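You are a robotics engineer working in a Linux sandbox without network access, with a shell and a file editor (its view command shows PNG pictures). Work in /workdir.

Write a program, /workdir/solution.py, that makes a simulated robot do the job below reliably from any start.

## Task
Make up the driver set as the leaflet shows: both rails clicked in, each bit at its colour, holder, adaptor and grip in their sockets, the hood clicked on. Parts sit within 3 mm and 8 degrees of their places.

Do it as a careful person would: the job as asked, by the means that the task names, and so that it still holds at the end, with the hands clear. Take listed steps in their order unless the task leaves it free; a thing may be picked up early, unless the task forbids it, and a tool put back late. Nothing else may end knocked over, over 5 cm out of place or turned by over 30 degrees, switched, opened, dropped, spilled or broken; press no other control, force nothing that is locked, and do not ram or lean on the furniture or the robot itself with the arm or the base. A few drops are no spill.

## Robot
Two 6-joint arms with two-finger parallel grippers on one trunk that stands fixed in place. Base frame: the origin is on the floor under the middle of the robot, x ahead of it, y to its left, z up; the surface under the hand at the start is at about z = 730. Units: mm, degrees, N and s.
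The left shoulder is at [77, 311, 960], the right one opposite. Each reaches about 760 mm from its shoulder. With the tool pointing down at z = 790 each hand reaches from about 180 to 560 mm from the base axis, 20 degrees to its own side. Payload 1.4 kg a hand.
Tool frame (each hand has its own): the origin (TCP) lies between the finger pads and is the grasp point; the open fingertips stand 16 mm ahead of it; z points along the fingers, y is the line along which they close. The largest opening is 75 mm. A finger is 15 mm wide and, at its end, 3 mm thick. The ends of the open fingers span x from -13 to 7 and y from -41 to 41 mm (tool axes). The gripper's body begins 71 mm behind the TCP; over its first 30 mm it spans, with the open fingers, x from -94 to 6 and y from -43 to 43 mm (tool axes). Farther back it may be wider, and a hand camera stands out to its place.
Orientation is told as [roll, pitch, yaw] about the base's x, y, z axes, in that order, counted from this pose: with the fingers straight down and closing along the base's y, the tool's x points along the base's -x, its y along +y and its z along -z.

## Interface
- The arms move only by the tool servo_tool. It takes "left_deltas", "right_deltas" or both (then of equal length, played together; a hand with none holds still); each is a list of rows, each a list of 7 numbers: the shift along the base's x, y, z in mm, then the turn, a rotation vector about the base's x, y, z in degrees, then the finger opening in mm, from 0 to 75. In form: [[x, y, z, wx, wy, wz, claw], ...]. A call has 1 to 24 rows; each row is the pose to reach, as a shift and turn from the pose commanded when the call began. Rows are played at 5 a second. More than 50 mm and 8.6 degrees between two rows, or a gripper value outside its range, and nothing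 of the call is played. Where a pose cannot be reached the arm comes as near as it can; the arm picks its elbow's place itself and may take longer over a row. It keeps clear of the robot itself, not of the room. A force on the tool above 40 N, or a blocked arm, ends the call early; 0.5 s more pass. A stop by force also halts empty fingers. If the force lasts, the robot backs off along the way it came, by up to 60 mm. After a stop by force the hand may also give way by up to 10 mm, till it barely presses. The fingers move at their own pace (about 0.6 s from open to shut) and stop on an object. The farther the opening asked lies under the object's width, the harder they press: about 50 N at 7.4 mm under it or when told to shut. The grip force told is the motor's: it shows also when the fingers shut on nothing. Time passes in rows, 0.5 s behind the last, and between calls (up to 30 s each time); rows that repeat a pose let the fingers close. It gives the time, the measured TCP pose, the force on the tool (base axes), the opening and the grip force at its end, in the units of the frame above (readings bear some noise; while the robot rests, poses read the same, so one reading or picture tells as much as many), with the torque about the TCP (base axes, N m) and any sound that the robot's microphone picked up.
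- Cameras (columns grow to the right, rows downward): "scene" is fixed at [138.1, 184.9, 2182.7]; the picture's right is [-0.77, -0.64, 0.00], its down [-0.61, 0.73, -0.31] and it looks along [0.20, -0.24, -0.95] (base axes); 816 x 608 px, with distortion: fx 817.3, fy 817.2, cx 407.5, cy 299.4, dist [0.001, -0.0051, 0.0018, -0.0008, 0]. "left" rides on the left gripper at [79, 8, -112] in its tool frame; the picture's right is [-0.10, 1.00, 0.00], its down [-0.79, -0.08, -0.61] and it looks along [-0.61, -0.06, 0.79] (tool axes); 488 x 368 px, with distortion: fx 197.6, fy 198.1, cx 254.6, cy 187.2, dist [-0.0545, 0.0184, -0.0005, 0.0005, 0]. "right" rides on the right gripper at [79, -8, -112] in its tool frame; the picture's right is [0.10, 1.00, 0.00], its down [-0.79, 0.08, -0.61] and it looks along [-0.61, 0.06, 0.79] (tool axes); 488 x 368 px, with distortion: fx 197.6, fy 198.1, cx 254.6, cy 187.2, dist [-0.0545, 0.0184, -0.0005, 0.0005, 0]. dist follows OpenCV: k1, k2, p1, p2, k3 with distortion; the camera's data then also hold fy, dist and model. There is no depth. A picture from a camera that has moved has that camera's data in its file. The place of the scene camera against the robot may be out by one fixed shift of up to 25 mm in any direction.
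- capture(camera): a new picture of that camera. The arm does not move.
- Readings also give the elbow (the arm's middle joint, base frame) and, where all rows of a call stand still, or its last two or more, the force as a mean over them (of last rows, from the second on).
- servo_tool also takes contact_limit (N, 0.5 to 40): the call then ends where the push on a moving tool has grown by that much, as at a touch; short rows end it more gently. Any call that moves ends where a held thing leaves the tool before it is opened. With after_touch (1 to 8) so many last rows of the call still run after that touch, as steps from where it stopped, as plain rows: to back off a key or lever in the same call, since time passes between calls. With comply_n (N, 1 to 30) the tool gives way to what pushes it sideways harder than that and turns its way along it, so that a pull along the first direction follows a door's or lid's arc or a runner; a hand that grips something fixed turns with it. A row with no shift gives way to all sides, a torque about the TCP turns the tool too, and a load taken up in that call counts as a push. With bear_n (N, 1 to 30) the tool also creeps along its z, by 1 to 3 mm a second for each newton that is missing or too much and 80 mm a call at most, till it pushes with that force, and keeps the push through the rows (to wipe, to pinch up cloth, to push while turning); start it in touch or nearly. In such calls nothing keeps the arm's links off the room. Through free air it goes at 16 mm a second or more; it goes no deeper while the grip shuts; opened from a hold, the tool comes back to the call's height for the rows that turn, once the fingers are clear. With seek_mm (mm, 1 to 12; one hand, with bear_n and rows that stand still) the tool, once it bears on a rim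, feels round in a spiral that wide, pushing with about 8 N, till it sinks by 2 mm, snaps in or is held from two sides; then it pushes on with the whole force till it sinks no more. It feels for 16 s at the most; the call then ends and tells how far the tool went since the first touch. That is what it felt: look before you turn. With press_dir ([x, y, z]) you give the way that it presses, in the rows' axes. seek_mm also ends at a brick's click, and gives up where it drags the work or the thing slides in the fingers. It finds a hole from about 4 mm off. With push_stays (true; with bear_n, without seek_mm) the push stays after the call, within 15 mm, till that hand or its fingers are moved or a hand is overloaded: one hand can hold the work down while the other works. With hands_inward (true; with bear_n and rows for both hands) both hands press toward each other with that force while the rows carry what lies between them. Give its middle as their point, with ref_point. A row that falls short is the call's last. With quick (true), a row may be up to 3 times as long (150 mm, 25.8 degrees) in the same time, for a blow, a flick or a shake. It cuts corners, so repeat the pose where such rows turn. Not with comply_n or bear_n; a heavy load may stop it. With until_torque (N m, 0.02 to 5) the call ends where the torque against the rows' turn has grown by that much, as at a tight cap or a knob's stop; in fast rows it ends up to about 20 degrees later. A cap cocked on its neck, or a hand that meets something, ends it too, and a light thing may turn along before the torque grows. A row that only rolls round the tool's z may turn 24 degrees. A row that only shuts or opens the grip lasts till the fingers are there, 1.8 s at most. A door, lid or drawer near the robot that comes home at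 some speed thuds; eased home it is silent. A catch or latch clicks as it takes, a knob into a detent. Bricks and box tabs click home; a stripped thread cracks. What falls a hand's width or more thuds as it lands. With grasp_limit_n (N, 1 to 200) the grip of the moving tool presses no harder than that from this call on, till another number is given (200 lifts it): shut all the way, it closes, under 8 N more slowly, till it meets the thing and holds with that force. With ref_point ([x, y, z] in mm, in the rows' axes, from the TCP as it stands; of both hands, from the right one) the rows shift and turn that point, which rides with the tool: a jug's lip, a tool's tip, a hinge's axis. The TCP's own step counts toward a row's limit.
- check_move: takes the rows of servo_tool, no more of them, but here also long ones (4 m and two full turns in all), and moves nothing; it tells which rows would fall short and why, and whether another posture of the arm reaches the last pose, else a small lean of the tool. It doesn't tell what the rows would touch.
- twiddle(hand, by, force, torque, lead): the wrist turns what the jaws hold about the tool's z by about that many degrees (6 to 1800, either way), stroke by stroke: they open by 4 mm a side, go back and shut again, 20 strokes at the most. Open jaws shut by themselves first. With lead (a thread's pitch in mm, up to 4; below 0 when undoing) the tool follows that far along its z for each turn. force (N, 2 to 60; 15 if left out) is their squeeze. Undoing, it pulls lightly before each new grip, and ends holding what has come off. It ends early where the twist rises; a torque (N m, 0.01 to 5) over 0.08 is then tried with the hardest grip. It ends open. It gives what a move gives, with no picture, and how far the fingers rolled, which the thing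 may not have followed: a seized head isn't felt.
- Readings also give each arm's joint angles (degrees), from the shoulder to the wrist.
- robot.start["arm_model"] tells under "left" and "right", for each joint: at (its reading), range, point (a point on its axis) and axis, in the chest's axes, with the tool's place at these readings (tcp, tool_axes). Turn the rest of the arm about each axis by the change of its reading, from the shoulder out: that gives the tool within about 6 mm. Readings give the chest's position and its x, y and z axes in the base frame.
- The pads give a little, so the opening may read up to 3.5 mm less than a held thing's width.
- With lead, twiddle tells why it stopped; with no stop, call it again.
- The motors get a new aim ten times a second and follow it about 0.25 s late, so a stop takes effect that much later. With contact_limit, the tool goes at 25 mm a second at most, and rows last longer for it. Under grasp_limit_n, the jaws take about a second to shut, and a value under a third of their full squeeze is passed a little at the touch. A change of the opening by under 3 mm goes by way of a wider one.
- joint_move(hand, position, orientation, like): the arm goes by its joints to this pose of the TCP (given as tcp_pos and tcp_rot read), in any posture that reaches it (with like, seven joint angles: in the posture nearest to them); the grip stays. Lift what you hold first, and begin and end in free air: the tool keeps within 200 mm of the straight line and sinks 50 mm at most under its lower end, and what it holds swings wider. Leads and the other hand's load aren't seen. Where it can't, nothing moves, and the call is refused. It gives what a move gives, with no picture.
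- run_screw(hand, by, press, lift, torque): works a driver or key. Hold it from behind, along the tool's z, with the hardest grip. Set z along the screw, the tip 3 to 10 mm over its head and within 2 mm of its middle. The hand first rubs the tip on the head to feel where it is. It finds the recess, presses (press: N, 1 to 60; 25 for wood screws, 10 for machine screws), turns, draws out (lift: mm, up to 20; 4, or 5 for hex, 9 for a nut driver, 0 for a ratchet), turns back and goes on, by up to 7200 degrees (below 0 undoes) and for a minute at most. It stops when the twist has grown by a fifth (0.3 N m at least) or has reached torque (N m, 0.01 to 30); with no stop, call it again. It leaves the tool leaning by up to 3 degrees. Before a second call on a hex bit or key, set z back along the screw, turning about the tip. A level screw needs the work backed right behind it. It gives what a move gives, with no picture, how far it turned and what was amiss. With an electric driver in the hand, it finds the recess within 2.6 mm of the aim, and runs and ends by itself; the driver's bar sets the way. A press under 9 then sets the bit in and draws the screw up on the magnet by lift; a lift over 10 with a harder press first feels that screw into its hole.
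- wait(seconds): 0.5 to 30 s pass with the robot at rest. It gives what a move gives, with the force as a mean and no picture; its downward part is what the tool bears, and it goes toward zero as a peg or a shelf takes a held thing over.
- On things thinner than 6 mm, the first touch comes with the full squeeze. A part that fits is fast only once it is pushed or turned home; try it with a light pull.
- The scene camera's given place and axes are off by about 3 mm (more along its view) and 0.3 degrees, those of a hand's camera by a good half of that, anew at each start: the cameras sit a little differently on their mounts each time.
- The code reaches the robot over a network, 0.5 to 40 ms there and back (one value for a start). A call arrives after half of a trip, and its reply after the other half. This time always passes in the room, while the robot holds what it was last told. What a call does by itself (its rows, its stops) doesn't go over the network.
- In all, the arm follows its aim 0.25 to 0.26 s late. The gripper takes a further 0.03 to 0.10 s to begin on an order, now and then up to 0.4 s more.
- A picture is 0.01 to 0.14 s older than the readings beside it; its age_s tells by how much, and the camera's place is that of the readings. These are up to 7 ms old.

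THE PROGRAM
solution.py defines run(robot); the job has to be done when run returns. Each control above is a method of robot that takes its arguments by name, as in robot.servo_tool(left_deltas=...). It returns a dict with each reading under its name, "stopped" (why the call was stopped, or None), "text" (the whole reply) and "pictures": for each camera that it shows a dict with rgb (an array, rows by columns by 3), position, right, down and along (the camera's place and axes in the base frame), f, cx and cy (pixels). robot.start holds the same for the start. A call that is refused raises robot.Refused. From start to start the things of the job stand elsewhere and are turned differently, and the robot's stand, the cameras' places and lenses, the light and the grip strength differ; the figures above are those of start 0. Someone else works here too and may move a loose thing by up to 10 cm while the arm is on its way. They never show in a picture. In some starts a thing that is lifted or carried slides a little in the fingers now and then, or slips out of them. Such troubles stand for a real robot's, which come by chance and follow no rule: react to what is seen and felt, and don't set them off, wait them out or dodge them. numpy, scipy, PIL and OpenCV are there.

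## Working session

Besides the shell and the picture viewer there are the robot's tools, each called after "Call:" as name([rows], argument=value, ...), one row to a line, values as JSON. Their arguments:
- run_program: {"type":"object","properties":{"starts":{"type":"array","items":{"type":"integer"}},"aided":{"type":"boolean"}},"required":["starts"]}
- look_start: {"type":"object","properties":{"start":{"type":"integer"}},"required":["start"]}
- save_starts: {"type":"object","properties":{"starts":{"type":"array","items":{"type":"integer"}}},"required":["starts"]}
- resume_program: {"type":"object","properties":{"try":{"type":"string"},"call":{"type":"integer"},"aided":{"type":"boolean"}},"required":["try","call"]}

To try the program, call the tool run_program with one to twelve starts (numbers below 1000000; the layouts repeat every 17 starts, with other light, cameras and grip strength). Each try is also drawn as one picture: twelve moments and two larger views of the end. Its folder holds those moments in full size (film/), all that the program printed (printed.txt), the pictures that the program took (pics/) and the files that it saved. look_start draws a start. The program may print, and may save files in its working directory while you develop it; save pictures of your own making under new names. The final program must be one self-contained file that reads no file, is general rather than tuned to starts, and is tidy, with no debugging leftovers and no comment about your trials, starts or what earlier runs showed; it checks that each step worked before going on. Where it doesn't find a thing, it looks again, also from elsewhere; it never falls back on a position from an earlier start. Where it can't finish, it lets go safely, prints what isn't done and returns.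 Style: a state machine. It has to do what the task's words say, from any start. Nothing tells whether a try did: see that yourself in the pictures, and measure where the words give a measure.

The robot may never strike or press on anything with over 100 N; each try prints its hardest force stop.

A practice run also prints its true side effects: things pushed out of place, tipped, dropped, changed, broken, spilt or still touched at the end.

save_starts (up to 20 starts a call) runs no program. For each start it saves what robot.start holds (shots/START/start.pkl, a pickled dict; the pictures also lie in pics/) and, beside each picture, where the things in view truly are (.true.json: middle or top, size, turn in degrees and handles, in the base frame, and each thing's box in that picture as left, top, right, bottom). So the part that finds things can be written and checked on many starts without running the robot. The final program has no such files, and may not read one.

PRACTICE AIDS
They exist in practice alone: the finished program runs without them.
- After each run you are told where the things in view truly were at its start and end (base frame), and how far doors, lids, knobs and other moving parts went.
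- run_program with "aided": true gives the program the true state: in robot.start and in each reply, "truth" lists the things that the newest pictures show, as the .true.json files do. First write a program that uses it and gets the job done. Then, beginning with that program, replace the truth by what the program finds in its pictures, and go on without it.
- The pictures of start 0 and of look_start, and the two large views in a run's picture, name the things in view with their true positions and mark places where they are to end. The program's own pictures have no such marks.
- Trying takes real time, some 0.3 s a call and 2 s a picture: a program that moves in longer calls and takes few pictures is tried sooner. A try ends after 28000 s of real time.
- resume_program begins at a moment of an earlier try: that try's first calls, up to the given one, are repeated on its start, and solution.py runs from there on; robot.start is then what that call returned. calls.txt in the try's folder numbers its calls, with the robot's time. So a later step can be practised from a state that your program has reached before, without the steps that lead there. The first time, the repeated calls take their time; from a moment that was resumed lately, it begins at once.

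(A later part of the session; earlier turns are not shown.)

```bash
cd /workdir && cat src/60_bench.py src/70_plan.py src/80_hands.py
```

```text
# ---------------------------------------------------------------------------------------------
# The bench: what is known of the things on the table, kept up to date by looking.
# ---------------------------------------------------------------------------------------------

BOARD_TOP = 740.0
CASE_PLAY = np.array([0.15, 0.15, 0.01, 0.01, 0.01, 0.06])      # how far each may have moved since the last look
SEAT_PLAY = np.array([0.3, 0.3, 0.1, 0.1, 0.1, 0.3])
ASKEW_PLAY = np.array([1.0, 1.0, 1.0, 2.0, 2.0, 2.0])


def held_play(arm, down, across, swing):
    """Weights for the pose of a held part, which can slide between the pads and swing about them."""
    fall = -upward(arm.true) @ arm.true[:3, :3]
    lever = np.radians(np.cross(EY, arm.load.anchor[:3, 3] - 8 * EZ))
    ways = np.array([np.r_[fall, 0, 0, 0] * down, np.r_[np.cross(EY, fall), 0, 0, 0] * across, np.r_[lever, EY] * swing])
    return np.linalg.inv(ways.T @ ways + np.diag([0.05, 0.15, 0.05, 0.25, 0.05, 0.25]) ** 2)


class Bench:
    def __init__(self):
        self.parts = set_of_parts()
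        self.board, self.case = Body(board_shape(), None), Body(case_shape(), None, CASE_PLAY)
        self.leaflet = Body(leaflet_shape(), None, used=False)
        self.view = self.ground = self.sought = None

    def locate(self, view):
        """Finds the board, with the case on it, and the leaflet behind it in a view from afar."""
        outline = Body(Shape(self.board.shape.pieces + self.case.shape.pieces[:9]), pose((500, -50, BOARD_TOP)))
        places = lattice(range(380, 620, 6), range(-260, 200, 6), [BOARD_TOP])
        sweep(view, [outline], outline, level_poses(places, range(-4, 5, 2)), 3.0)
        outline.play = np.array([5, 5, 5, 0.1, 0.1, 1])
        search(view, [outline], outline)
        outline.play = np.array([15, 15, 15, 0.3, 0.3, 1])
        fit([view], [outline], (4.0, 2.0, 1.5))
        log("board", outline.frame[:3, 3], outline.match)  #D
        if outline.match < 0.3:
            return False
        level = level_poses([(*outline.frame[:2, 3], BOARD_TOP)], [azimuth(outline.frame[:, 0])])[0]
        view.frame = level @ inverse(outline.frame) @ view.frame
        self.board.frame = self.case.frame = level

        both = [Body(outline.shape, level, used=False), Body(self.leaflet.shape, level @ pose((230, 0, -BOARD_THICK)))]
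        places = lattice(range(190, 300, 4), range(-150, 150, 4), [-BOARD_THICK])
        sweep(view, both, both[1], level @ level_poses(places, range(-10, 11, 2)), 2.0)
        both[1].play = np.array([5, 5, 0.1, 0.1, 3, 2])
        fit([view], both, (4.0, 2.0, 1.5))
        self.leaflet.frame = both[1].frame
        self.ground = Relief(self.board, [self.board, self.case, self.leaflet])
        log("leaflet", step_between(level, self.leaflet.frame), both[1].match)  #D
        return True

    @property
    def top(self):
        return self.board.frame[2, 3]

    def on_board(self, x, y, z=0.0):
        return carry(self.board.frame, (x, y, z))

    def lying(self):
        """The parts whose places are known and that no hand holds."""
        return [part for part in self.parts if part.found and not part.on_hand]

    def relief(self, without=None):
        """All that a hand could run into. A part that went missing may still be where it was."""
        parts = [part for part in self.parts if part.frame is not None and not part.on_hand and part is not without]
        return Relief(self.board, [self.board, self.case, self.leaflet] + parts)

    def seat_of(self, part):
        """Where a part's foot belongs. A bit's seat goes with its rail."""
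        seat = self.case.frame @ part.seat
        if part.rail is not None and part.rail.seated:
            seat = part.rail.frame @ inverse(self.nearest_seat(part.rail, part.rail.frame)) @ seat
        return seat

    def nearest_seat(self, part, frame):
        """The part's seat, turned so that it is most like this pose."""
        seats = self.seat_of(part) @ part.seats()
        return seats[(seats[:, :3, 0] @ frame[:3, 0]).argmax()]

    def bodies(self, arm):
        """The bodies that this hand's camera can meet, each with its play, and the poses that some are tied to."""
        ties = {}
        for part in self.lying():
            part.used = not part.seated or isinstance(part, Block)
            if not part.seated:
                part.play = ASKEW_PLAY if part.askew else part.resting_play(part.frame, 1.0, 2.0)
            elif part.used:
                part.play, ties[part] = SEAT_PLAY, self.nearest_seat(part, part.frame)
            else:
                part.play, part.frame = None, self.seat_of(part)
        held = [] if arm.load is None else [arm.load]
        for part in held:
            part.used, part.play, ties[part] = True, held_play(arm, 0.15, 0.08, 0.1), part.anchor
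        fingers = Body(finger_shape(arm.opening), np.eye(4), on_hand=True, used=False)
        return [self.board, self.case, self.leaflet, fingers] + self.lying() + held, ties

    def calibrate(self, arm):
        """Finds out from the fingers, open and half shut, how the camera sits on the hand."""
        frame, play = np.eye(4), np.array([1.8, 1.5, 1.8, 0.2, 0.2, 0.2])
        for claw in (20, WIDE_OPEN):
            arm.set_claw(claw)
            view, fingers = arm.picture(), Body(finger_shape(arm.opening), frame, play, on_hand=True)
            view.play = None
            fit([view], [fingers, self.board.backdrop(), self.case.backdrop(), self.leaflet], (4.0, 2.0, 1.5))
            frame, play = fingers.frame, np.linalg.inv(fingers.spread)
        arm.mount, arm.calibrated = inverse(frame) @ arm.mount, True
        log("calib", arm.side, step_between(np.eye(4), frame), fingers.match)  #D

    def look(self, arm, survey=True):
        """Takes a picture and learns from it where the hand is and, in a survey, what has changed."""
        view = self.view = arm.picture()
        bodies, ties = self.bodies(arm)
        placed = self.place(view, bodies, ties)
        shot(arm, view, bodies, placed)  #D
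        if not placed:
            return False
        arm.learn(view)
        if arm.load is not None:
            self.follow_slide(view, bodies, arm)
        if survey:
            self.take_stock(view, arm)
        return True

    def place(self, view, bodies, ties):
        """Fits the view, searching ever more widely, till the board and the case are seen where they should be."""
        before, play = {item: item.frame for item in [view] + bodies}, view.play
        unsure = np.trace(np.linalg.inv(play)[:3, :3]) > 12
        for attempt, wider in enumerate((1, 1, 2, 2, 3)):
            if attempt or unsure:
                view.play = play / wider ** 2
                search(view, bodies, view, (6.0, 4.0, 2.5, 1.5) if attempt else (4.0, 2.5, 1.5), attempt)
            view.play = play
            fit([view], bodies, (4.0, 2.0, 1.5), {**before, **ties})
            seen = self.board.seen + self.case.seen
            view.match = (self.board.seen * self.board.match + self.case.seen * self.case.match) / max(seen, 1e-6)
            view.attempt, view.seen = attempt, seen  #D
            if view.match > 0.46 and seen > 8:
                return True
            for item, frame in before.items():
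                item.frame = frame
        return False

    @staticmethod
    def follow_slide(view, bodies, arm):
        """Finds a held part anew if it has slid between the pads: straight down, or else also swinging."""
        part = arm.load
        for spreads, gain in (((6, 0.1, 0.1), 0.06), ((8, 0.2 + part.span / 100, 7), 0.15)):
            trial = Body(part.shape, part.anchor, held_play(arm, *spreads), on_hand=True)
            scene = [body.backdrop() for body in bodies if body is not part] + [trial]
            if part.match < 0.7:
                search(view, scene, trial, (2.5, 1.5))
            fit([view.fixed()], scene, (2.5, 1.5), {trial: part.anchor})
            if trial.match > max(part.match + gain, 0.45):
                log("slid", part.name, step_between(part.anchor, trial.frame), part.match, trial.match)  #D
                part.frame = part.anchor = trial.frame
                part.match = trial.match
            if part.match > 0.75:
                break

    def take_stock(self, view, arm):
        """Looks for the parts that are missing, and anew for those that do not fit where they were."""
        doubted = [part for part in self.lying() if not part.seated and part.seen > 12
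                   and part.match < (0.68 if isinstance(part, Block) and part.seen > 60 else 0.3)
                   and length(part.centre - view.camera[:3, 3]) < SIGHT - 30]
        missing = doubted + [part for part in self.parts if not part.found]
        for part in doubted:
            log("doubt", part.name, part.seen, part.match)  #D
            part.found = False
        if not missing:
            return
        finder = Finder(view.fixed(), self.bodies(arm)[0], self.ground)
        for part, trial in finder.assign(missing, self.sought):
            stayed = part.frame is not None and length(step_between(part.frame, trial.frame)[:5]) < 5
            if stayed and isinstance(part, Peg):
                trial.frame = pose(trial.frame[:3, 3], part.frame[:3, :3])
            part.keyed = trial.in_hole or (stayed and part.keyed)
            part.frame, part.askew, part.found = trial.frame, trial.askew, True
            log("found", part.name, carry(inverse(self.board.frame), part.centre), part.frame[2, :3], trial.colour, trial.match, trial.askew, part.keyed)  #D
        for part in doubted:
            if not part.found and part.match > 0.3:
                part.found = all(length(other.centre - part.centre) > 30 for other in self.lying()
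                                 if other.name == part.name)

    def check_seat(self, arm, part):
        """Whether the last view shows the part in its seat; None if it shows too little of it."""
        seat = self.nearest_seat(part, part.frame)
        others = [body.backdrop() for body in self.bodies(arm)[0] if body is not part]
        trial = Body(part.shape, seat, np.array([1, 1, 3, 2, 2, 2]))
        fit([self.view.fixed()], others + [trial], (4.0, 2.0, 1.5))
        out = np.linalg.norm(carry(trial.frame, part.middle) - carry(seat, part.middle))
        log("check", part.name, step_between(seat, trial.frame), trial.seen, trial.match)  #D
        return None if trial.seen < 15 else trial.match > 0.3 and out < 2.8


# ---------------------------------------------------------------------------------------------
# Planning: which hand takes a part how, and where it is put down if it has to be taken anew.
# ---------------------------------------------------------------------------------------------

PICK_GAP, LEAVE_GAP = 6.5, 3.5              # how far each finger stands off a part
DETOUR, DEAD_END = 6.0, 200.0               # the cost of putting a part down, and of not getting on from there
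NEAREST_FLOOR = 290.0                       # nothing is put down nearer to the robot than this

Way = collections.namedtuple("Way", "cost arm grasp release rest")     # rest is None if it ends in the seat


class Planner:
    """Plans for one part among the things as they stand now."""

    def __init__(self, bench, arms, part):
        self.bench, self.arms, self.part = bench, arms, part
        self.relief = bench.relief(without=part)

    def costs(self, arm, frames, grasps, gap):
        """How awkward it is to hold the part at each frame (rows) by each grasp (columns)."""
        tools = frames[:, None] @ grasps.tools
        out = np.full(tools.shape[:2], np.inf)
        rows, columns = np.nonzero(tools[..., 2, 2] < -0.35)
        tools = tools[rows, columns]
        room = arm.solve(tools)[1] if len(tools) else np.zeros(0)
        rows, columns, tools, room = (values[room > 5] for values in (rows, columns, tools, room))
        lean = np.degrees(np.arctan2(-tools[:, 2, 0], -tools[:, 2, 2]))
        cost = 6 * np.clip((45 - room) / 40, 0, 1) ** 2 + ((lean - 18) / 28) ** 2
        for some in np.array_split(np.arange(len(tools)), len(tools) // 3000 + 1):
            points = hand_at(opened(tools[some], gap), np.minimum(grasps.widths[columns[some]] + 2 * gap, WIDE_OPEN))
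            free = ~self.relief.touches(points, HAND_GRADES).any(1)
            some, near = some[free], self.relief.touches(points[free], HAND_GRADES + 1).sum(1)
            out[rows[some], columns[some]] = cost[some] + 0.5 * np.sqrt(near)
        return out

    def seat_costs(self, arm, grasps):
        """The seats (rows) by each grasp. A foot whose turn is not known needs room to be twisted."""
        seats = self.bench.seat_of(self.part) @ self.part.seats()
        out = np.full((len(seats), len(grasps.rows)), np.inf)
        if grasps.final.any():
            out[:, grasps.final] = self.costs(arm, seats, grasps.only(grasps.final), LEAVE_GAP)
        if self.part.lead_in and not self.part.keyed:
            out = 0.6 * out + 0.4 * np.maximum(np.roll(out, 1, 0), np.roll(out, -1, 0))
        return out

    def floors(self, rest):
        """Level poses on open ground at which the part has room to rest like this."""
        outline = carry(rest, self.part.shape.cloud)[:, :2]
        low, high = outline.min(0) - 8, outline.max(0) + 8
        spots = lattice(range(-170, 171, 34), range(-340, 341, 40), [0])
        spots[spots[:, 0] < BOARD_X[0], 2] = -BOARD_THICK
        frames = self.bench.board.frame @ level_poses(spots, range(0, 360, 30))
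        patch = lattice(*(np.linspace(a, b, int((b - a) / 5) + 2) for a, b in zip(low, high)), [0])
        rise = self.relief.under(carry_each(frames, patch)) - frames[:, 2:3, 3]
        frames = frames[(np.abs(rise) < 1).all(1) & (frames[:, 0, 3] > NEAREST_FLOOR)]
        central = self.bench.on_board(0, 0) * (0.8, 0.5, 1)
        return frames[np.argsort(np.linalg.norm(frames[:, :3, 3] - central, axis=1), kind="stable")[:420]]

    def detours(self, firsts, stages, regrasps):
        """Poses to let the part go at, how it rests then, and for each arm's grasps the cost of all that follows."""
        floors = [self.floors(rest) for rest, _ in stages]
        rests, releases = (np.concatenate([floor @ stage[k] for floor, stage in zip(floors, stages)]) for k in (0, 1))
        releases = shifted(releases, EZ)
        extra = DETOUR + 4 * np.abs(rests - releases)[:, :3, :3].max((1, 2))
        plain = self.part.grasps.only(self.part.grasps.plain)
        takes = {arm: self.costs(arm, rests, plain, PICK_GAP) + plain.costs for arm in self.arms}
        puts = {arm: self.costs(arm, releases, plain, LEAVE_GAP) for arm in self.arms if regrasps > 1}
        ahead = {arm: self.seat_costs(arm, plain).min(0) for arm in self.arms}
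        for _ in range(regrasps):
            left = extra + np.min([(takes[arm] + ahead[arm]).min(1, initial=DEAD_END) for arm in self.arms], axis=0)
            ahead = {arm: np.minimum(ahead[arm], (puts[arm] + left[:, None]).min(0)) for arm in puts}
        return releases, rests, {arm: self.costs(arm, releases, grasps, LEAVE_GAP) + left[:, None]
                                 for arm, grasps in firsts.items()}

    def best_way(self, firsts, spent, stages):
        """The cheapest way into the seat that begins with one of these grasps."""
        best, level = None, [stage for stage in stages if stage[0][2, 2] > 0.9] or stages
        for regrasps, good_enough in ((0, DETOUR + 5), (1, 2 * DETOUR + 14), (3, 0)):
            if regrasps:
                releases, rests, tables = self.detours(firsts, level if regrasps == 1 else stages, regrasps)
            else:
                releases = self.bench.seat_of(self.part) @ self.part.seats()
                rests, tables = [None] * len(releases), {arm: self.seat_costs(arm, firsts[arm]) for arm in firsts}
            for arm, table in tables.items():
                total = table + spent[arm]
                if total.min(initial=np.inf) < (best.cost if best else np.inf):
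                    row, column = np.unravel_index(total.argmin(), total.shape)
                    best = Way(total.min(), arm, column, releases[row], rests[row])
            if best and best.cost < good_enough:
                break
        return best

    def pick(self):
        """The arm and the grasp with which to take the part from where it rests, if there are any."""
        grasps, choices, firsts, spent = self.part.grasps, {}, {}, {}
        for arm in self.arms:
            cost = self.costs(arm, self.part.frame[None], grasps, PICK_GAP)[0] + grasps.costs + arm.parked * 0.7
            for side, tool in self.part.misses:
                cost += 3 * (side == arm.side) * (np.abs(grasps.tools - tool)[:, :3, :3].max((1, 2)) < 0.25)
            chosen = np.isfinite(cost) & (np.argsort(np.argsort(cost)) < 200)
            if chosen.any():
                choices[arm], spent[arm] = grasps.only(chosen).rows, cost[chosen]
                firsts[arm] = Grasps(self.part.held_by(row[0], row[3]) for row in choices[arm])
        way = self.best_way(firsts, spent, self.part.stages()) if firsts else None
        self.way = way  #D
        return way and (way.arm, choices[way.arm][way.grasp])

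    def delivery(self, arm, final):
        """Where to take the part that this arm holds. If all else fails, it is laid down as it hangs."""
        part, hanging = self.part, pose(axes=(arm.true @ self.part.frame)[:3, :3])
        firsts = {arm: Grasps([(inverse(part.frame), part.breadth(part.frame), 0.0, final, False)])}
        hand = hand_at(hanging @ firsts[arm].tools, [arm.opening + 2 * LEAVE_GAP])[0] - 4 * EZ
        hanging[2, 3] = -np.vstack([hand, carry(hanging, part.shape.cloud)])[:, 2].min()
        return (self.best_way(firsts, {arm: 0.0}, part.stages())
                or self.best_way(firsts, {arm: 0.0}, [(hanging, hanging)]))

    def twists(self, arm):
        """Steps by which the held part can be twisted in its hole: first the way with more room, then back."""
        frame, angles = arm.true @ self.part.frame, np.arange(8, 57, 8)
        grasp = Grasps([(inverse(self.part.frame), self.part.width, 0.0, True, False)])
        rooms = []
        for sense in (1, -1):
            frames = frame @ level_poses([(0, 0, 0)], sense * angles)
            rooms.append((int(np.cumprod(np.isfinite(self.costs(arm, frames, grasp, 0.0)[:, 0])).sum()), sense))
        (less, _), (more, sense) = sorted(rooms)
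        return [8 * sense] * more + [-8 * sense] * (more + min(less, 7 - more))


# ---------------------------------------------------------------------------------------------
# Moves over the bench. One hand works at a time; the other waits at its own side.
# ---------------------------------------------------------------------------------------------

LEVEL = 80.0                                # over the board: higher than any part stands
RUN_IN = 18.0                               # the last stretch to a grasp, which runs between the pads


class Hands:
    def __init__(self, robot, bench):
        self.bench = bench
        self.arms = [Arm(robot, "left"), Arm(robot, "right")]

    def lack(self, arm, tools):
        """How much higher the hand would have to be at each pose to pass over everything with its load."""
        points = hand_at(tools, [WIDE_OPEN if arm.load is None else arm.opening])
        if arm.load is not None:
            points = np.concatenate([points, carry_each(tools @ arm.load.frame, arm.load.shape.cloud)], axis=1)
        ground = self.bench.ground
        floor = np.maximum(ground.grades[(3, *ground.cells(points))], self.bench.top + LEVEL)
        return (floor - points[..., 2]).max(1).clip(0)

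    def way_out(self, arm, tool):
        """The poses by which a hand leaves this one for free air, if it isn't there yet."""
        if self.lack(arm, tool[None])[0] < 8:
            return [tool]
        clear = shifted(tool, RUN_IN * (upward(tool) if arm.load is None else EZ))
        return [clear, shifted(clear, EZ * self.lack(arm, clear[None])[0])]

    def rise(self, arm):
        way = self.way_out(arm, arm.true)
        if len(way) > 1:
            arm.move(way, pace=0.45)

    def descend(self, arm, tool):
        clear, over = (self.way_out(arm, tool) * 2)[:2]
        arm.move([shifted(clear, EZ * max(over[2, 3] - clear[2, 3] - 14, 0)), clear, tool], pace=0.45)

    def travel(self, arm, tool, claw=None):
        """Takes a hand through free air to above this pose."""
        for other in self.arms:
            if other is not arm:
                self.park(other)
        self.cross(arm, self.way_out(arm, tool)[-1], claw)

    def cross(self, arm, goal, claw):
        self.rise(arm)
        first, last = arm.solve(np.array([arm.true, goal]))[0]
        between = np.linspace(first, last, int(np.abs(last - first).max() / 10) + 3)
        frames = shifted(arm.chain.forward(between), arm.sag.shift)
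        lack = self.lack(arm, frames)
        lack = np.maximum(lack[1:-1], 0.6 * np.maximum(lack[2:], lack[:-2]))
        arm.move(list(shifted(frames[1:-1], np.outer(lack, EZ))) + [goal], claw)

    def park(self, arm):
        if not arm.parked:
            heading = np.copysign(30, arm.chain.shoulder[1])
            place = arm.chain.shoulder * (1, 1, 0) + turn(EZ * heading) @ (270, 0, self.bench.top + 210)
            self.cross(arm, pose(place, tool_axes(heading, 0)), None if arm.load else WIDE_OPEN)
            arm.parked = True

    def look_at(self, point, height=105.0, roll=0.0):
        """Looks at a point with the hand that does so best, from as steep as can be. Tells which it was."""
        options = []
        for arm, lean, beyond in itertools.product(self.arms, (12, 22, 32, 42), (25, -15, -60, -110)):
            heading = azimuth(point - arm.chain.shoulder)
            axes = tool_axes(heading, lean, roll)
            tool = pose(point + axes[:, 2] * height / axes[2, 2] + turn(EZ * heading) @ EX * beyond, axes)
            cost = lean - 0.4 * beyond + 6 * arm.parked + length(point - arm.chain.shoulder) / 15
            options.append((cost + 20 * max(25 - arm.solve(self.way_out(arm, tool)[-1])[1], 0), arm, tool))
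        _, arm, tool = min(options, key=lambda option: option[0])
        self.travel(arm, tool, WIDE_OPEN)
        if not arm.calibrated:
            self.bench.calibrate(arm)
        return arm if self.bench.look(arm) else None

    def look(self, arm, survey=True):
        """Looks from where the hand is; from a little higher if that tells nothing."""
        if not self.bench.look(arm, survey):
            arm.move([shifted(arm.true, 4 * EZ)], pace=0.3)
            if not self.bench.look(arm, survey):
                raise Setback("the picture does not tell where the hand is")

    def align(self, arm, goal, point, weights, near, trims):
        """Looks and trims till a point of the tool is near enough to where the goal has it. Tells the rest."""
        while True:
            self.look(arm, survey=False)
            tip, wish = carry(arm.true, point), step_between(arm.true, goal())
            wish[:3] = carry(goal(), point) - tip
            log("  align", wish, length(wish * weights))  #D
            trims -= 1
            if length(wish * weights) < near or trims < 0 or not arm.trim(tip, wish, weights):
                return length(wish * weights)
```

```bash
cd /workdir && cat src/90_job.py; cat dev/hooks.py dev/show.sh dev/limit.txt build.py
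```

```text
# ---------------------------------------------------------------------------------------------
# The job, as a state machine: each state is a method that returns the next state.
# ---------------------------------------------------------------------------------------------

State = enum.Enum("State", "LOCATE CHOOSE SURVEY FIND APPROACH GRASP CARRY LINE_UP SLIP_IN CLICK_IN SET_DOWN "
                           "LET_GO RECOVER INSPECT FINISH DONE")

SURVEY = [(10, 230), (140, 80), (140, -100), (-20, -140), (110, -290), (-60, -320)]     # points on the board
TOUR = [(x, y) for x in (-140, 10, 160) for y in range(-420, 421, 140)]
GRASP_WEIGHTS = np.array([0.7, 0.7, 0.7, 0.25, 0.25, 0.15])                 # how much each kind of error matters
MOST_TRIES, MOST_STATES = 14, 700


class Job:
    def __init__(self, robot):
        self.robot, self.bench = robot, Bench()
        self.hands = Hands(robot, self.bench)
        self.parts, self.hood = self.bench.parts, self.bench.parts[-1]
        self.part = self.arm = self.grasp_row = self.way = None
        self.final = self.inspected = self.in_seat = self.giving_up = False
        self.sights = collections.deque()   # what is still to be looked at: point, height, roll

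    def run(self):
        state = State.LOCATE
        for count in range(MOST_STATES + 20):
            self.giving_up = count > MOST_STATES
            log(state.name, self.part and self.part.name, self.arm and self.arm.side)  #D
            try:
                state = getattr(self, state.name.lower())()
            except (Setback, self.robot.Refused) as trouble:
                log("SETBACK", trouble)  #D
                state = State.RECOVER
            if state is State.DONE:
                break
            if halt(): break  #D
        undone = [part.name for part in self.parts if not part.seated]
        print("Not in place: " + ", ".join(undone) if undone else "The set is made up.")

    def planner(self):
        return Planner(self.bench, self.hands.arms, self.part)

    def locate(self):
        """Finds the board from afar, by whichever camera shows it."""
        for camera in ("scene", "left", "right") * 2:
            if self.bench.locate(View(self.robot.capture(camera=camera)["pictures"][camera])):
                self.sights.extend((self.bench.on_board(x, y), 105, 0) for x, y in SURVEY)
                return State.CHOOSE
        return State.DONE

    def choose(self):
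        """Takes up the next part in the leaflet's order, once it is known where everything is."""
        waiting = [part for part in self.parts if not part.seated]
        possible = [part for part in waiting if part.tries < MOST_TRIES and (part.rail is None or part.rail.seated)
                    and (part is not self.hood or len(waiting) == 1)]
        if not possible or self.giving_up:
            return State.FINISH
        if self.sights:
            return State.SURVEY
        lost = [part for part in waiting if not part.found and not part.searches]
        self.part = self.bench.sought = (lost + possible)[0]
        if not self.part.found:
            return State.FIND
        return State.INSPECT if self.part is self.hood and not self.inspected else State.APPROACH

    def survey(self):
        """Looks at the next stretch of the bench from near by."""
        self.hands.look_at(*self.sights.popleft())
        if self.part is not None and self.part.found:
            self.sights.clear()
            self.part.searches = 0
        return State.CHOOSE

    def find(self):
        """Plans a search for the part: where it was last, around there, and then all over the table."""
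        part, bench = self.part, self.bench
        last = part.lost_at if part.frame is None else part.centre
        points = [bench.on_board(x, y) for x, y in SURVEY + TOUR]
        if last is not None:
            last = np.r_[last[:2], bench.top]
            points = [last + turn(EZ * 90 * k) @ (55, 55, 0) * (k > 0) for k in range(5)] + sorted(
                points[len(SURVEY):], key=lambda point: length(point - last))
        height, roll = ((100, 15), (125, -30), (95, 45))[part.searches % 3]
        self.sights.extend((point, height, roll) for point in points)
        part.tries, part.searches = part.tries + 1 + 4 * (part.searches > 0), part.searches + 1
        return State.SURVEY

    def approach(self):
        """Brings a hand over the part and makes sure that it is still there and can be taken as planned."""
        part = self.part
        part.tries += 1
        choice = self.planner().pick()
        if choice is None:
            part.found = False
            return State.CHOOSE
        self.arm, self.grasp_row = choice
        tool, width, _, self.final, _ = self.grasp_row
        planned = part.frame
        log("  pick", self.arm.side, describe(part.frame @ tool), self.final, self.arm.solve(part.frame @ tool)[1])  #D
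        self.hands.travel(self.arm, opened(planned @ tool, PICK_GAP), width + 2 * PICK_GAP)
        self.hands.look(self.arm)
        if not part.found or length(step_between(planned, part.frame)) > 14:
            return State.CHOOSE
        lifted = shifted(part.frame, EZ)[None]
        free = np.isfinite(self.planner().costs(self.arm, lifted, Grasps([self.grasp_row]), PICK_GAP)).all()
        return State.GRASP if free else State.CHOOSE

    def grasp(self):
        """Shuts the jaws on the part and lifts it. A finger that has to reach the floor feels for it."""
        arm, part, (tool, width, *_) = self.arm, self.part, self.grasp_row
        part.misses.append((arm.side, tool))

        def goal():
            return opened(part.frame @ tool, PICK_GAP)

        self.hands.descend(arm, goal())
        if self.hands.align(arm, goal, np.zeros(3), GRASP_WEIGHTS, 1.0, 3) > 4:
            raise Setback("the hand did not get to the part")
        points = hand_at(goal()[None], [arm.claw])[0]
        push = 1.5 * ((points[:, 2] - self.bench.ground.under(points)).min() < 1.5)
        closing = step_between(goal(), part.frame @ tool)
        if push:
            arm.press(arm.true[:3, 3], np.r_[-0.25 * closing[:2], -1.5, 0, 0, 0], push)
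        if length(closing) > 2:
            arm.press(arm.true[:3, 3], closing, push, width)
        arm.set_claw(0)
        part.frame = part.anchor = part.squared(inverse(arm.true) @ part.frame)
        part.on_hand, part.askew, arm.load = True, False, part
        log("  shut", arm.opening, part.frame[:3, 3])  #D
        self.check_load()
        self.hands.rise(arm)
        self.check_load()
        self.hands.look(arm)
        part.misses.pop()
        return State.CARRY

    def check_load(self):
        arm, part = self.arm, self.arm.load
        if arm.opening < part.breadth(part.frame) - 6:
            part.lost_at, part.frame, arm.load = arm.true[:3, 3], None, None
            part.on_hand = part.found = part.keyed = False
            raise Setback("the jaws are empty")

    def carry(self):
        """Takes the part over its seat, or over a place where it can be taken anew."""
        arm, part = self.arm, self.part
        self.way = self.planner().delivery(arm, self.final and part.tries < MOST_TRIES and not self.giving_up)
        if self.way is None:
            raise Setback("there is no room for the part")
        planned = part.frame
        log("  way", self.way.cost, "seat" if self.way.rest is None else carry(inverse(self.bench.board.frame), self.way.rest[:3, 3]), describe(self.way.release @ inverse(planned)), arm.solve(self.way.release @ inverse(planned))[1])  #D
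        self.hands.travel(arm, self.way.release @ inverse(planned))
        self.check_load()
        self.hands.look(arm)
        if length(step_between(planned, part.frame)) > 3.5:
            return State.CARRY
        return State.LINE_UP if self.way.rest is None else State.SET_DOWN

    def seat(self):
        return self.bench.nearest_seat(self.part, self.way.release)

    def to_go(self):
        """The step from where the held part is to its seat."""
        return step_between(self.arm.true @ self.part.frame, self.seat())

    def line_up(self):
        """Brings the part's foot just over the rim of its place."""
        arm, part = self.arm, self.part

        def goal(over=1.5):
            return shifted(self.seat(), EZ * (part.entry + over)) @ inverse(part.frame)

        self.hands.descend(arm, goal(3.5))
        if self.hands.align(arm, goal, part.frame[:3, 3], part.weights, 0.5, 4) > 2.5:
            raise Setback("the part did not get over its place")
        return State.SLIP_IN if isinstance(part, Peg) else State.CLICK_IN

    def push(self, down, force, twist=0.0):
        """Pushes the held part down its seat's axis and tells how high over the seat it is then."""
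        arm, part, step = self.arm, self.part, self.to_go().clip(-0.8, 0.8)
        step[2], step[5] = -down, step[5] if isinstance(part, Block) else twist
        arm.press((arm.true @ part.frame)[:3, 3], step, force)
        self.check_load()
        self.bench.look(arm, survey=False)
        log("  push", down, force, twist, "->", -self.to_go(), arm.force, arm.heard)  #D
        return -self.to_go()[2]

    def slip_in(self):
        """Lets a round part into its hole; a six-sided foot that sticks at the start is twisted till it drops."""
        part = self.part
        height = self.push(7, 1)
        if height > part.entry - 0.7:
            height = self.push(2, 2)
        twists = self.planner().twists(self.arm) if part.lead_in else []
        while part.entry - 0.7 > height > part.entry / 2:
            before, height = height, self.push(height + 0.5, 3)
            while height > max(before - 2.5, part.entry / 2):
                if not twists:
                    raise Setback("the part does not go down")
                height = self.push(2, 3, twists.pop(0))
        if height > part.entry / 2:
            raise Setback("the part stands on the rim")
        for force in (3, 6):
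            if height > 1.5:
                height = self.push(height + 0.5, force)
        self.in_seat = True
        return State.LET_GO

    def click_in(self):
        """Presses a rail or the hood ever harder till it clicks, rocking it if it doesn't."""
        arm, part = self.arm, self.part
        arm.heard = ""
        height = self.push(-self.to_go()[2] + 0.5, 2)
        if height > 3.5 and "snap" not in arm.heard:
            height = self.push(height, 3)
        for force, along in ((6, 0), (10, 0), (15, 0), (21, 0), (27, 0), (20, 0.15), (20, -0.15), (30, 0)):
            if "snap" in arm.heard or height > 3.5:
                break
            arm.press(carry(arm.true @ part.frame, (along * part.size[0], 0, 0)), np.zeros(6), force)
            log("  press", force, along, arm.force, arm.heard)  #D
        if "snap" not in arm.heard:
            raise Setback("the part did not click")
        self.in_seat = True
        return State.LET_GO

    def set_down(self):
        """Stands the part on open ground, from where it is taken anew."""
        arm, part = self.arm, self.part

        def goal():
            return shifted(self.way.release, 1.5 * EZ) @ inverse(part.frame)

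        self.hands.descend(arm, goal())
        self.hands.align(arm, goal, part.frame[:3, 3], np.array([0.2, 0.2, 0.3, 0.6, 0.6, 0.1]), 0.8, 2)
        low = carry(arm.true @ part.frame, part.shape.cloud)[:, 2].min() - self.bench.ground.under(self.way.rest[:3, 3])
        arm.press(arm.true[:3, 3], (0, 0, -low - 0.5, 0, 0, 0), 1)
        return State.LET_GO

    def let_go(self):
        """Opens the jaws, draws the hand back and looks whether the part has stayed."""
        arm, part = self.arm, self.part
        arm.relax()
        frame, claw = arm.true @ part.frame, part.breadth(part.frame) + 2 * LEAVE_GAP
        part.seated = part.found = self.in_seat
        part.frame = frame if part.seated else pose(np.r_[frame[:2, 3], self.way.rest[2, 3]], self.way.rest[:3, :3])
        part.on_hand, part.misses, arm.load, self.in_seat = False, [], None, False
        arm.set_claw(claw)
        self.hands.rise(arm)
        if self.bench.look(arm) and part.seated and self.bench.check_seat(arm, part) is False and isinstance(part, Peg):
            part.seated = part.found = False
        return State.CHOOSE

    def recover(self):
        """Gets the hands back into free air after a setback, and finds out whether the part is still held."""
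        if self.part is not None and not self.sights:
            self.part.tries += 1
        for arm in self.hands.arms:
            if arm.adrift:
                arm.reset_aim(shifted(arm.true, 3 * EZ))
            if arm.load is not None:
                arm.set_claw(0)
                self.check_load()
            elif not arm.parked and self.part is not None:
                arm.set_claw(max(arm.claw, self.part.width + 2 * LEAVE_GAP))
            self.hands.rise(arm)
        if self.arm is None or self.arm.load is None:
            return State.CHOOSE
        self.final = self.final and self.part.tries % 4 != 0
        self.bench.look(self.arm)
        return State.CARRY

    def inspect(self):
        """Looks the set over from both ends before the hood goes on."""
        pegs = [part for part in self.parts if isinstance(part, Peg)]
        verdicts = {part: [] for part in pegs}
        for y in (50, -50):
            arm = self.hands.look_at(self.bench.on_board(0, y), 95)
            for part in pegs if arm else []:
                verdicts[part].append(self.bench.check_seat(arm, part))
        for part in pegs:
            if False in verdicts[part] and True not in verdicts[part]:
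                part.seated = part.found = False
        self.inspected = all(part.seated for part in pegs)
        return State.CHOOSE

    def finish(self):
        """Leaves both hands empty and clear of the bench."""
        for arm in self.hands.arms:
            self.hands.park(arm)
        return State.DONE


def run(robot):
    robot = wrap(robot)  #D
    Job(robot).run()
    finish()  #D
def describe(T): return "l%d t%d" % (np.degrees(np.arctan2(-T[2, 0], -T[2, 2])), np.degrees(np.arcsin(T[2, 1])))  #D
import pickle,os,time,numpy as np
from rig import Rig,Replay
S=dict(out=None,rig=None,shots=None,t0=time.time(),quiet=False)
def fmt(a):
    if isinstance(a,np.ndarray): return '['+' '.join('%.1f'%x if abs(x)>=1.5 else '%.2f'%x for x in a.ravel())+']'
    if isinstance(a,(float,np.floating)): return '%.2f'%a
    return str(a)
LIMIT=eval(open('/workdir/dev/limit.txt').read())
def halt():
    if S['out'] is None: return False
    r=S['rig'];return S.get('setbacks',0)>=LIMIT['setbacks'] or r.n>LIMIT['calls'] or time.time()-S['t0']>LIMIT['real'] or os.path.exists('/workdir/STOP')
def log(*a):
    if a and a[0]=='SETBACK': S['setbacks']=S.get('setbacks',0)+1
    if S['quiet']: return
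    r=S['rig'];line=('%d '%r.n if r else '')+' '.join(fmt(x) for x in a)
    if S['out']: print(line,file=S['out'],flush=True)
    else: print(line)
def wrap(robot):
    if isinstance(robot,Replay): S['rig']=robot;return robot
    S['rig']=Rig(robot);S['out']=open('out.txt','w');S['shots']=open('shots.pkl','wb');return S['rig']
def shot(arm,view,bodies,placed):
    if S['out'] or S.get('verbose'): log('  look',arm.side[0],'LOST' if not placed else '','m',view.match,'n',int(view.seen),'a',view.attempt,('held %.2f'%arm.load.match) if arm.load is not None else '',truth(arm,view,bodies))
    if S['shots']:
        pickle.dump(dict(n=S['rig'].n,side=arm.side,frame=view.frame,mount=view.mount,opening=arm.opening,placed=placed,prior=arm.true,fixed=[b.frame for b in bodies[:3]],parts=[(b.name,b.frame,b.on_hand,b.used,b.seen,b.match) for b in bodies[4:]]),S['shots']);S['shots'].flush()
def finish(): log('END cpu %.0f real %.0f'%(time.process_time(),time.time()-S['t0']))

TN={'rail':'bit rail','holder':'silver bit holder','adaptor':'gold socket adaptor','grip':'stubby grip','hood':'clear hood'}
def truth(arm,view,bodies):
    T=getattr(S['rig'],'last',{}).get('truth') or [];p=arm.load
    for t in T:
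        if t['name']=='driver set board': S['board']=np.array(t['centre'])-(40,0,2)
    if p is None or 'board' not in S: return ''
    f=view.frame@p.frame;c=f[:3,:3]@p.middle+f[:3,3]-bodies[0].frame[:3,3];c=bodies[0].frame[:3,:3].T@c+S['board']
    E=[(np.array(t['centre'])-c,t) for t in T if t['name']==TN.get(p.name,p.name.replace(' bit',' collar bit'))]
    if not E: return ''
    e,t=min(E,key=lambda x:np.linalg.norm(x[0]));return 'TRUE-EST '+fmt(e)+' tilt %s/%.0f'%(t.get('tilt',0),np.degrees(np.arccos(min(f[2,2],1))))
#!/bin/bash
# show.sh RUN from to : compact log
awk -v a=$2 -v b=$3 '$1>=a && $1<=b' /workdir/runs/$1/out.txt | grep -v -E 'CHOOSE|look . +m (0.[6-9].|1.00) n [0-9]* a 0 +$' | sed -E 's/  +/ /g; s/([ [-])0\.([0-9])/\1.\2/g; s/ a 0//; s/TRUE-EST/TE/' | cut -c1-140
dict(setbacks=4,calls=700,real=1200)import glob,sys
text=''.join(open(f).read() for f in sorted(glob.glob('/workdir/src/*.py')))
if 'final' in sys.argv: text=''.join(l for l in text.splitlines(True) if not l.rstrip().endswith('#D'))
open('/workdir/solution.py','w').write(text);compile(text,'solution.py','exec');print(len(text.splitlines()),'lines')
```

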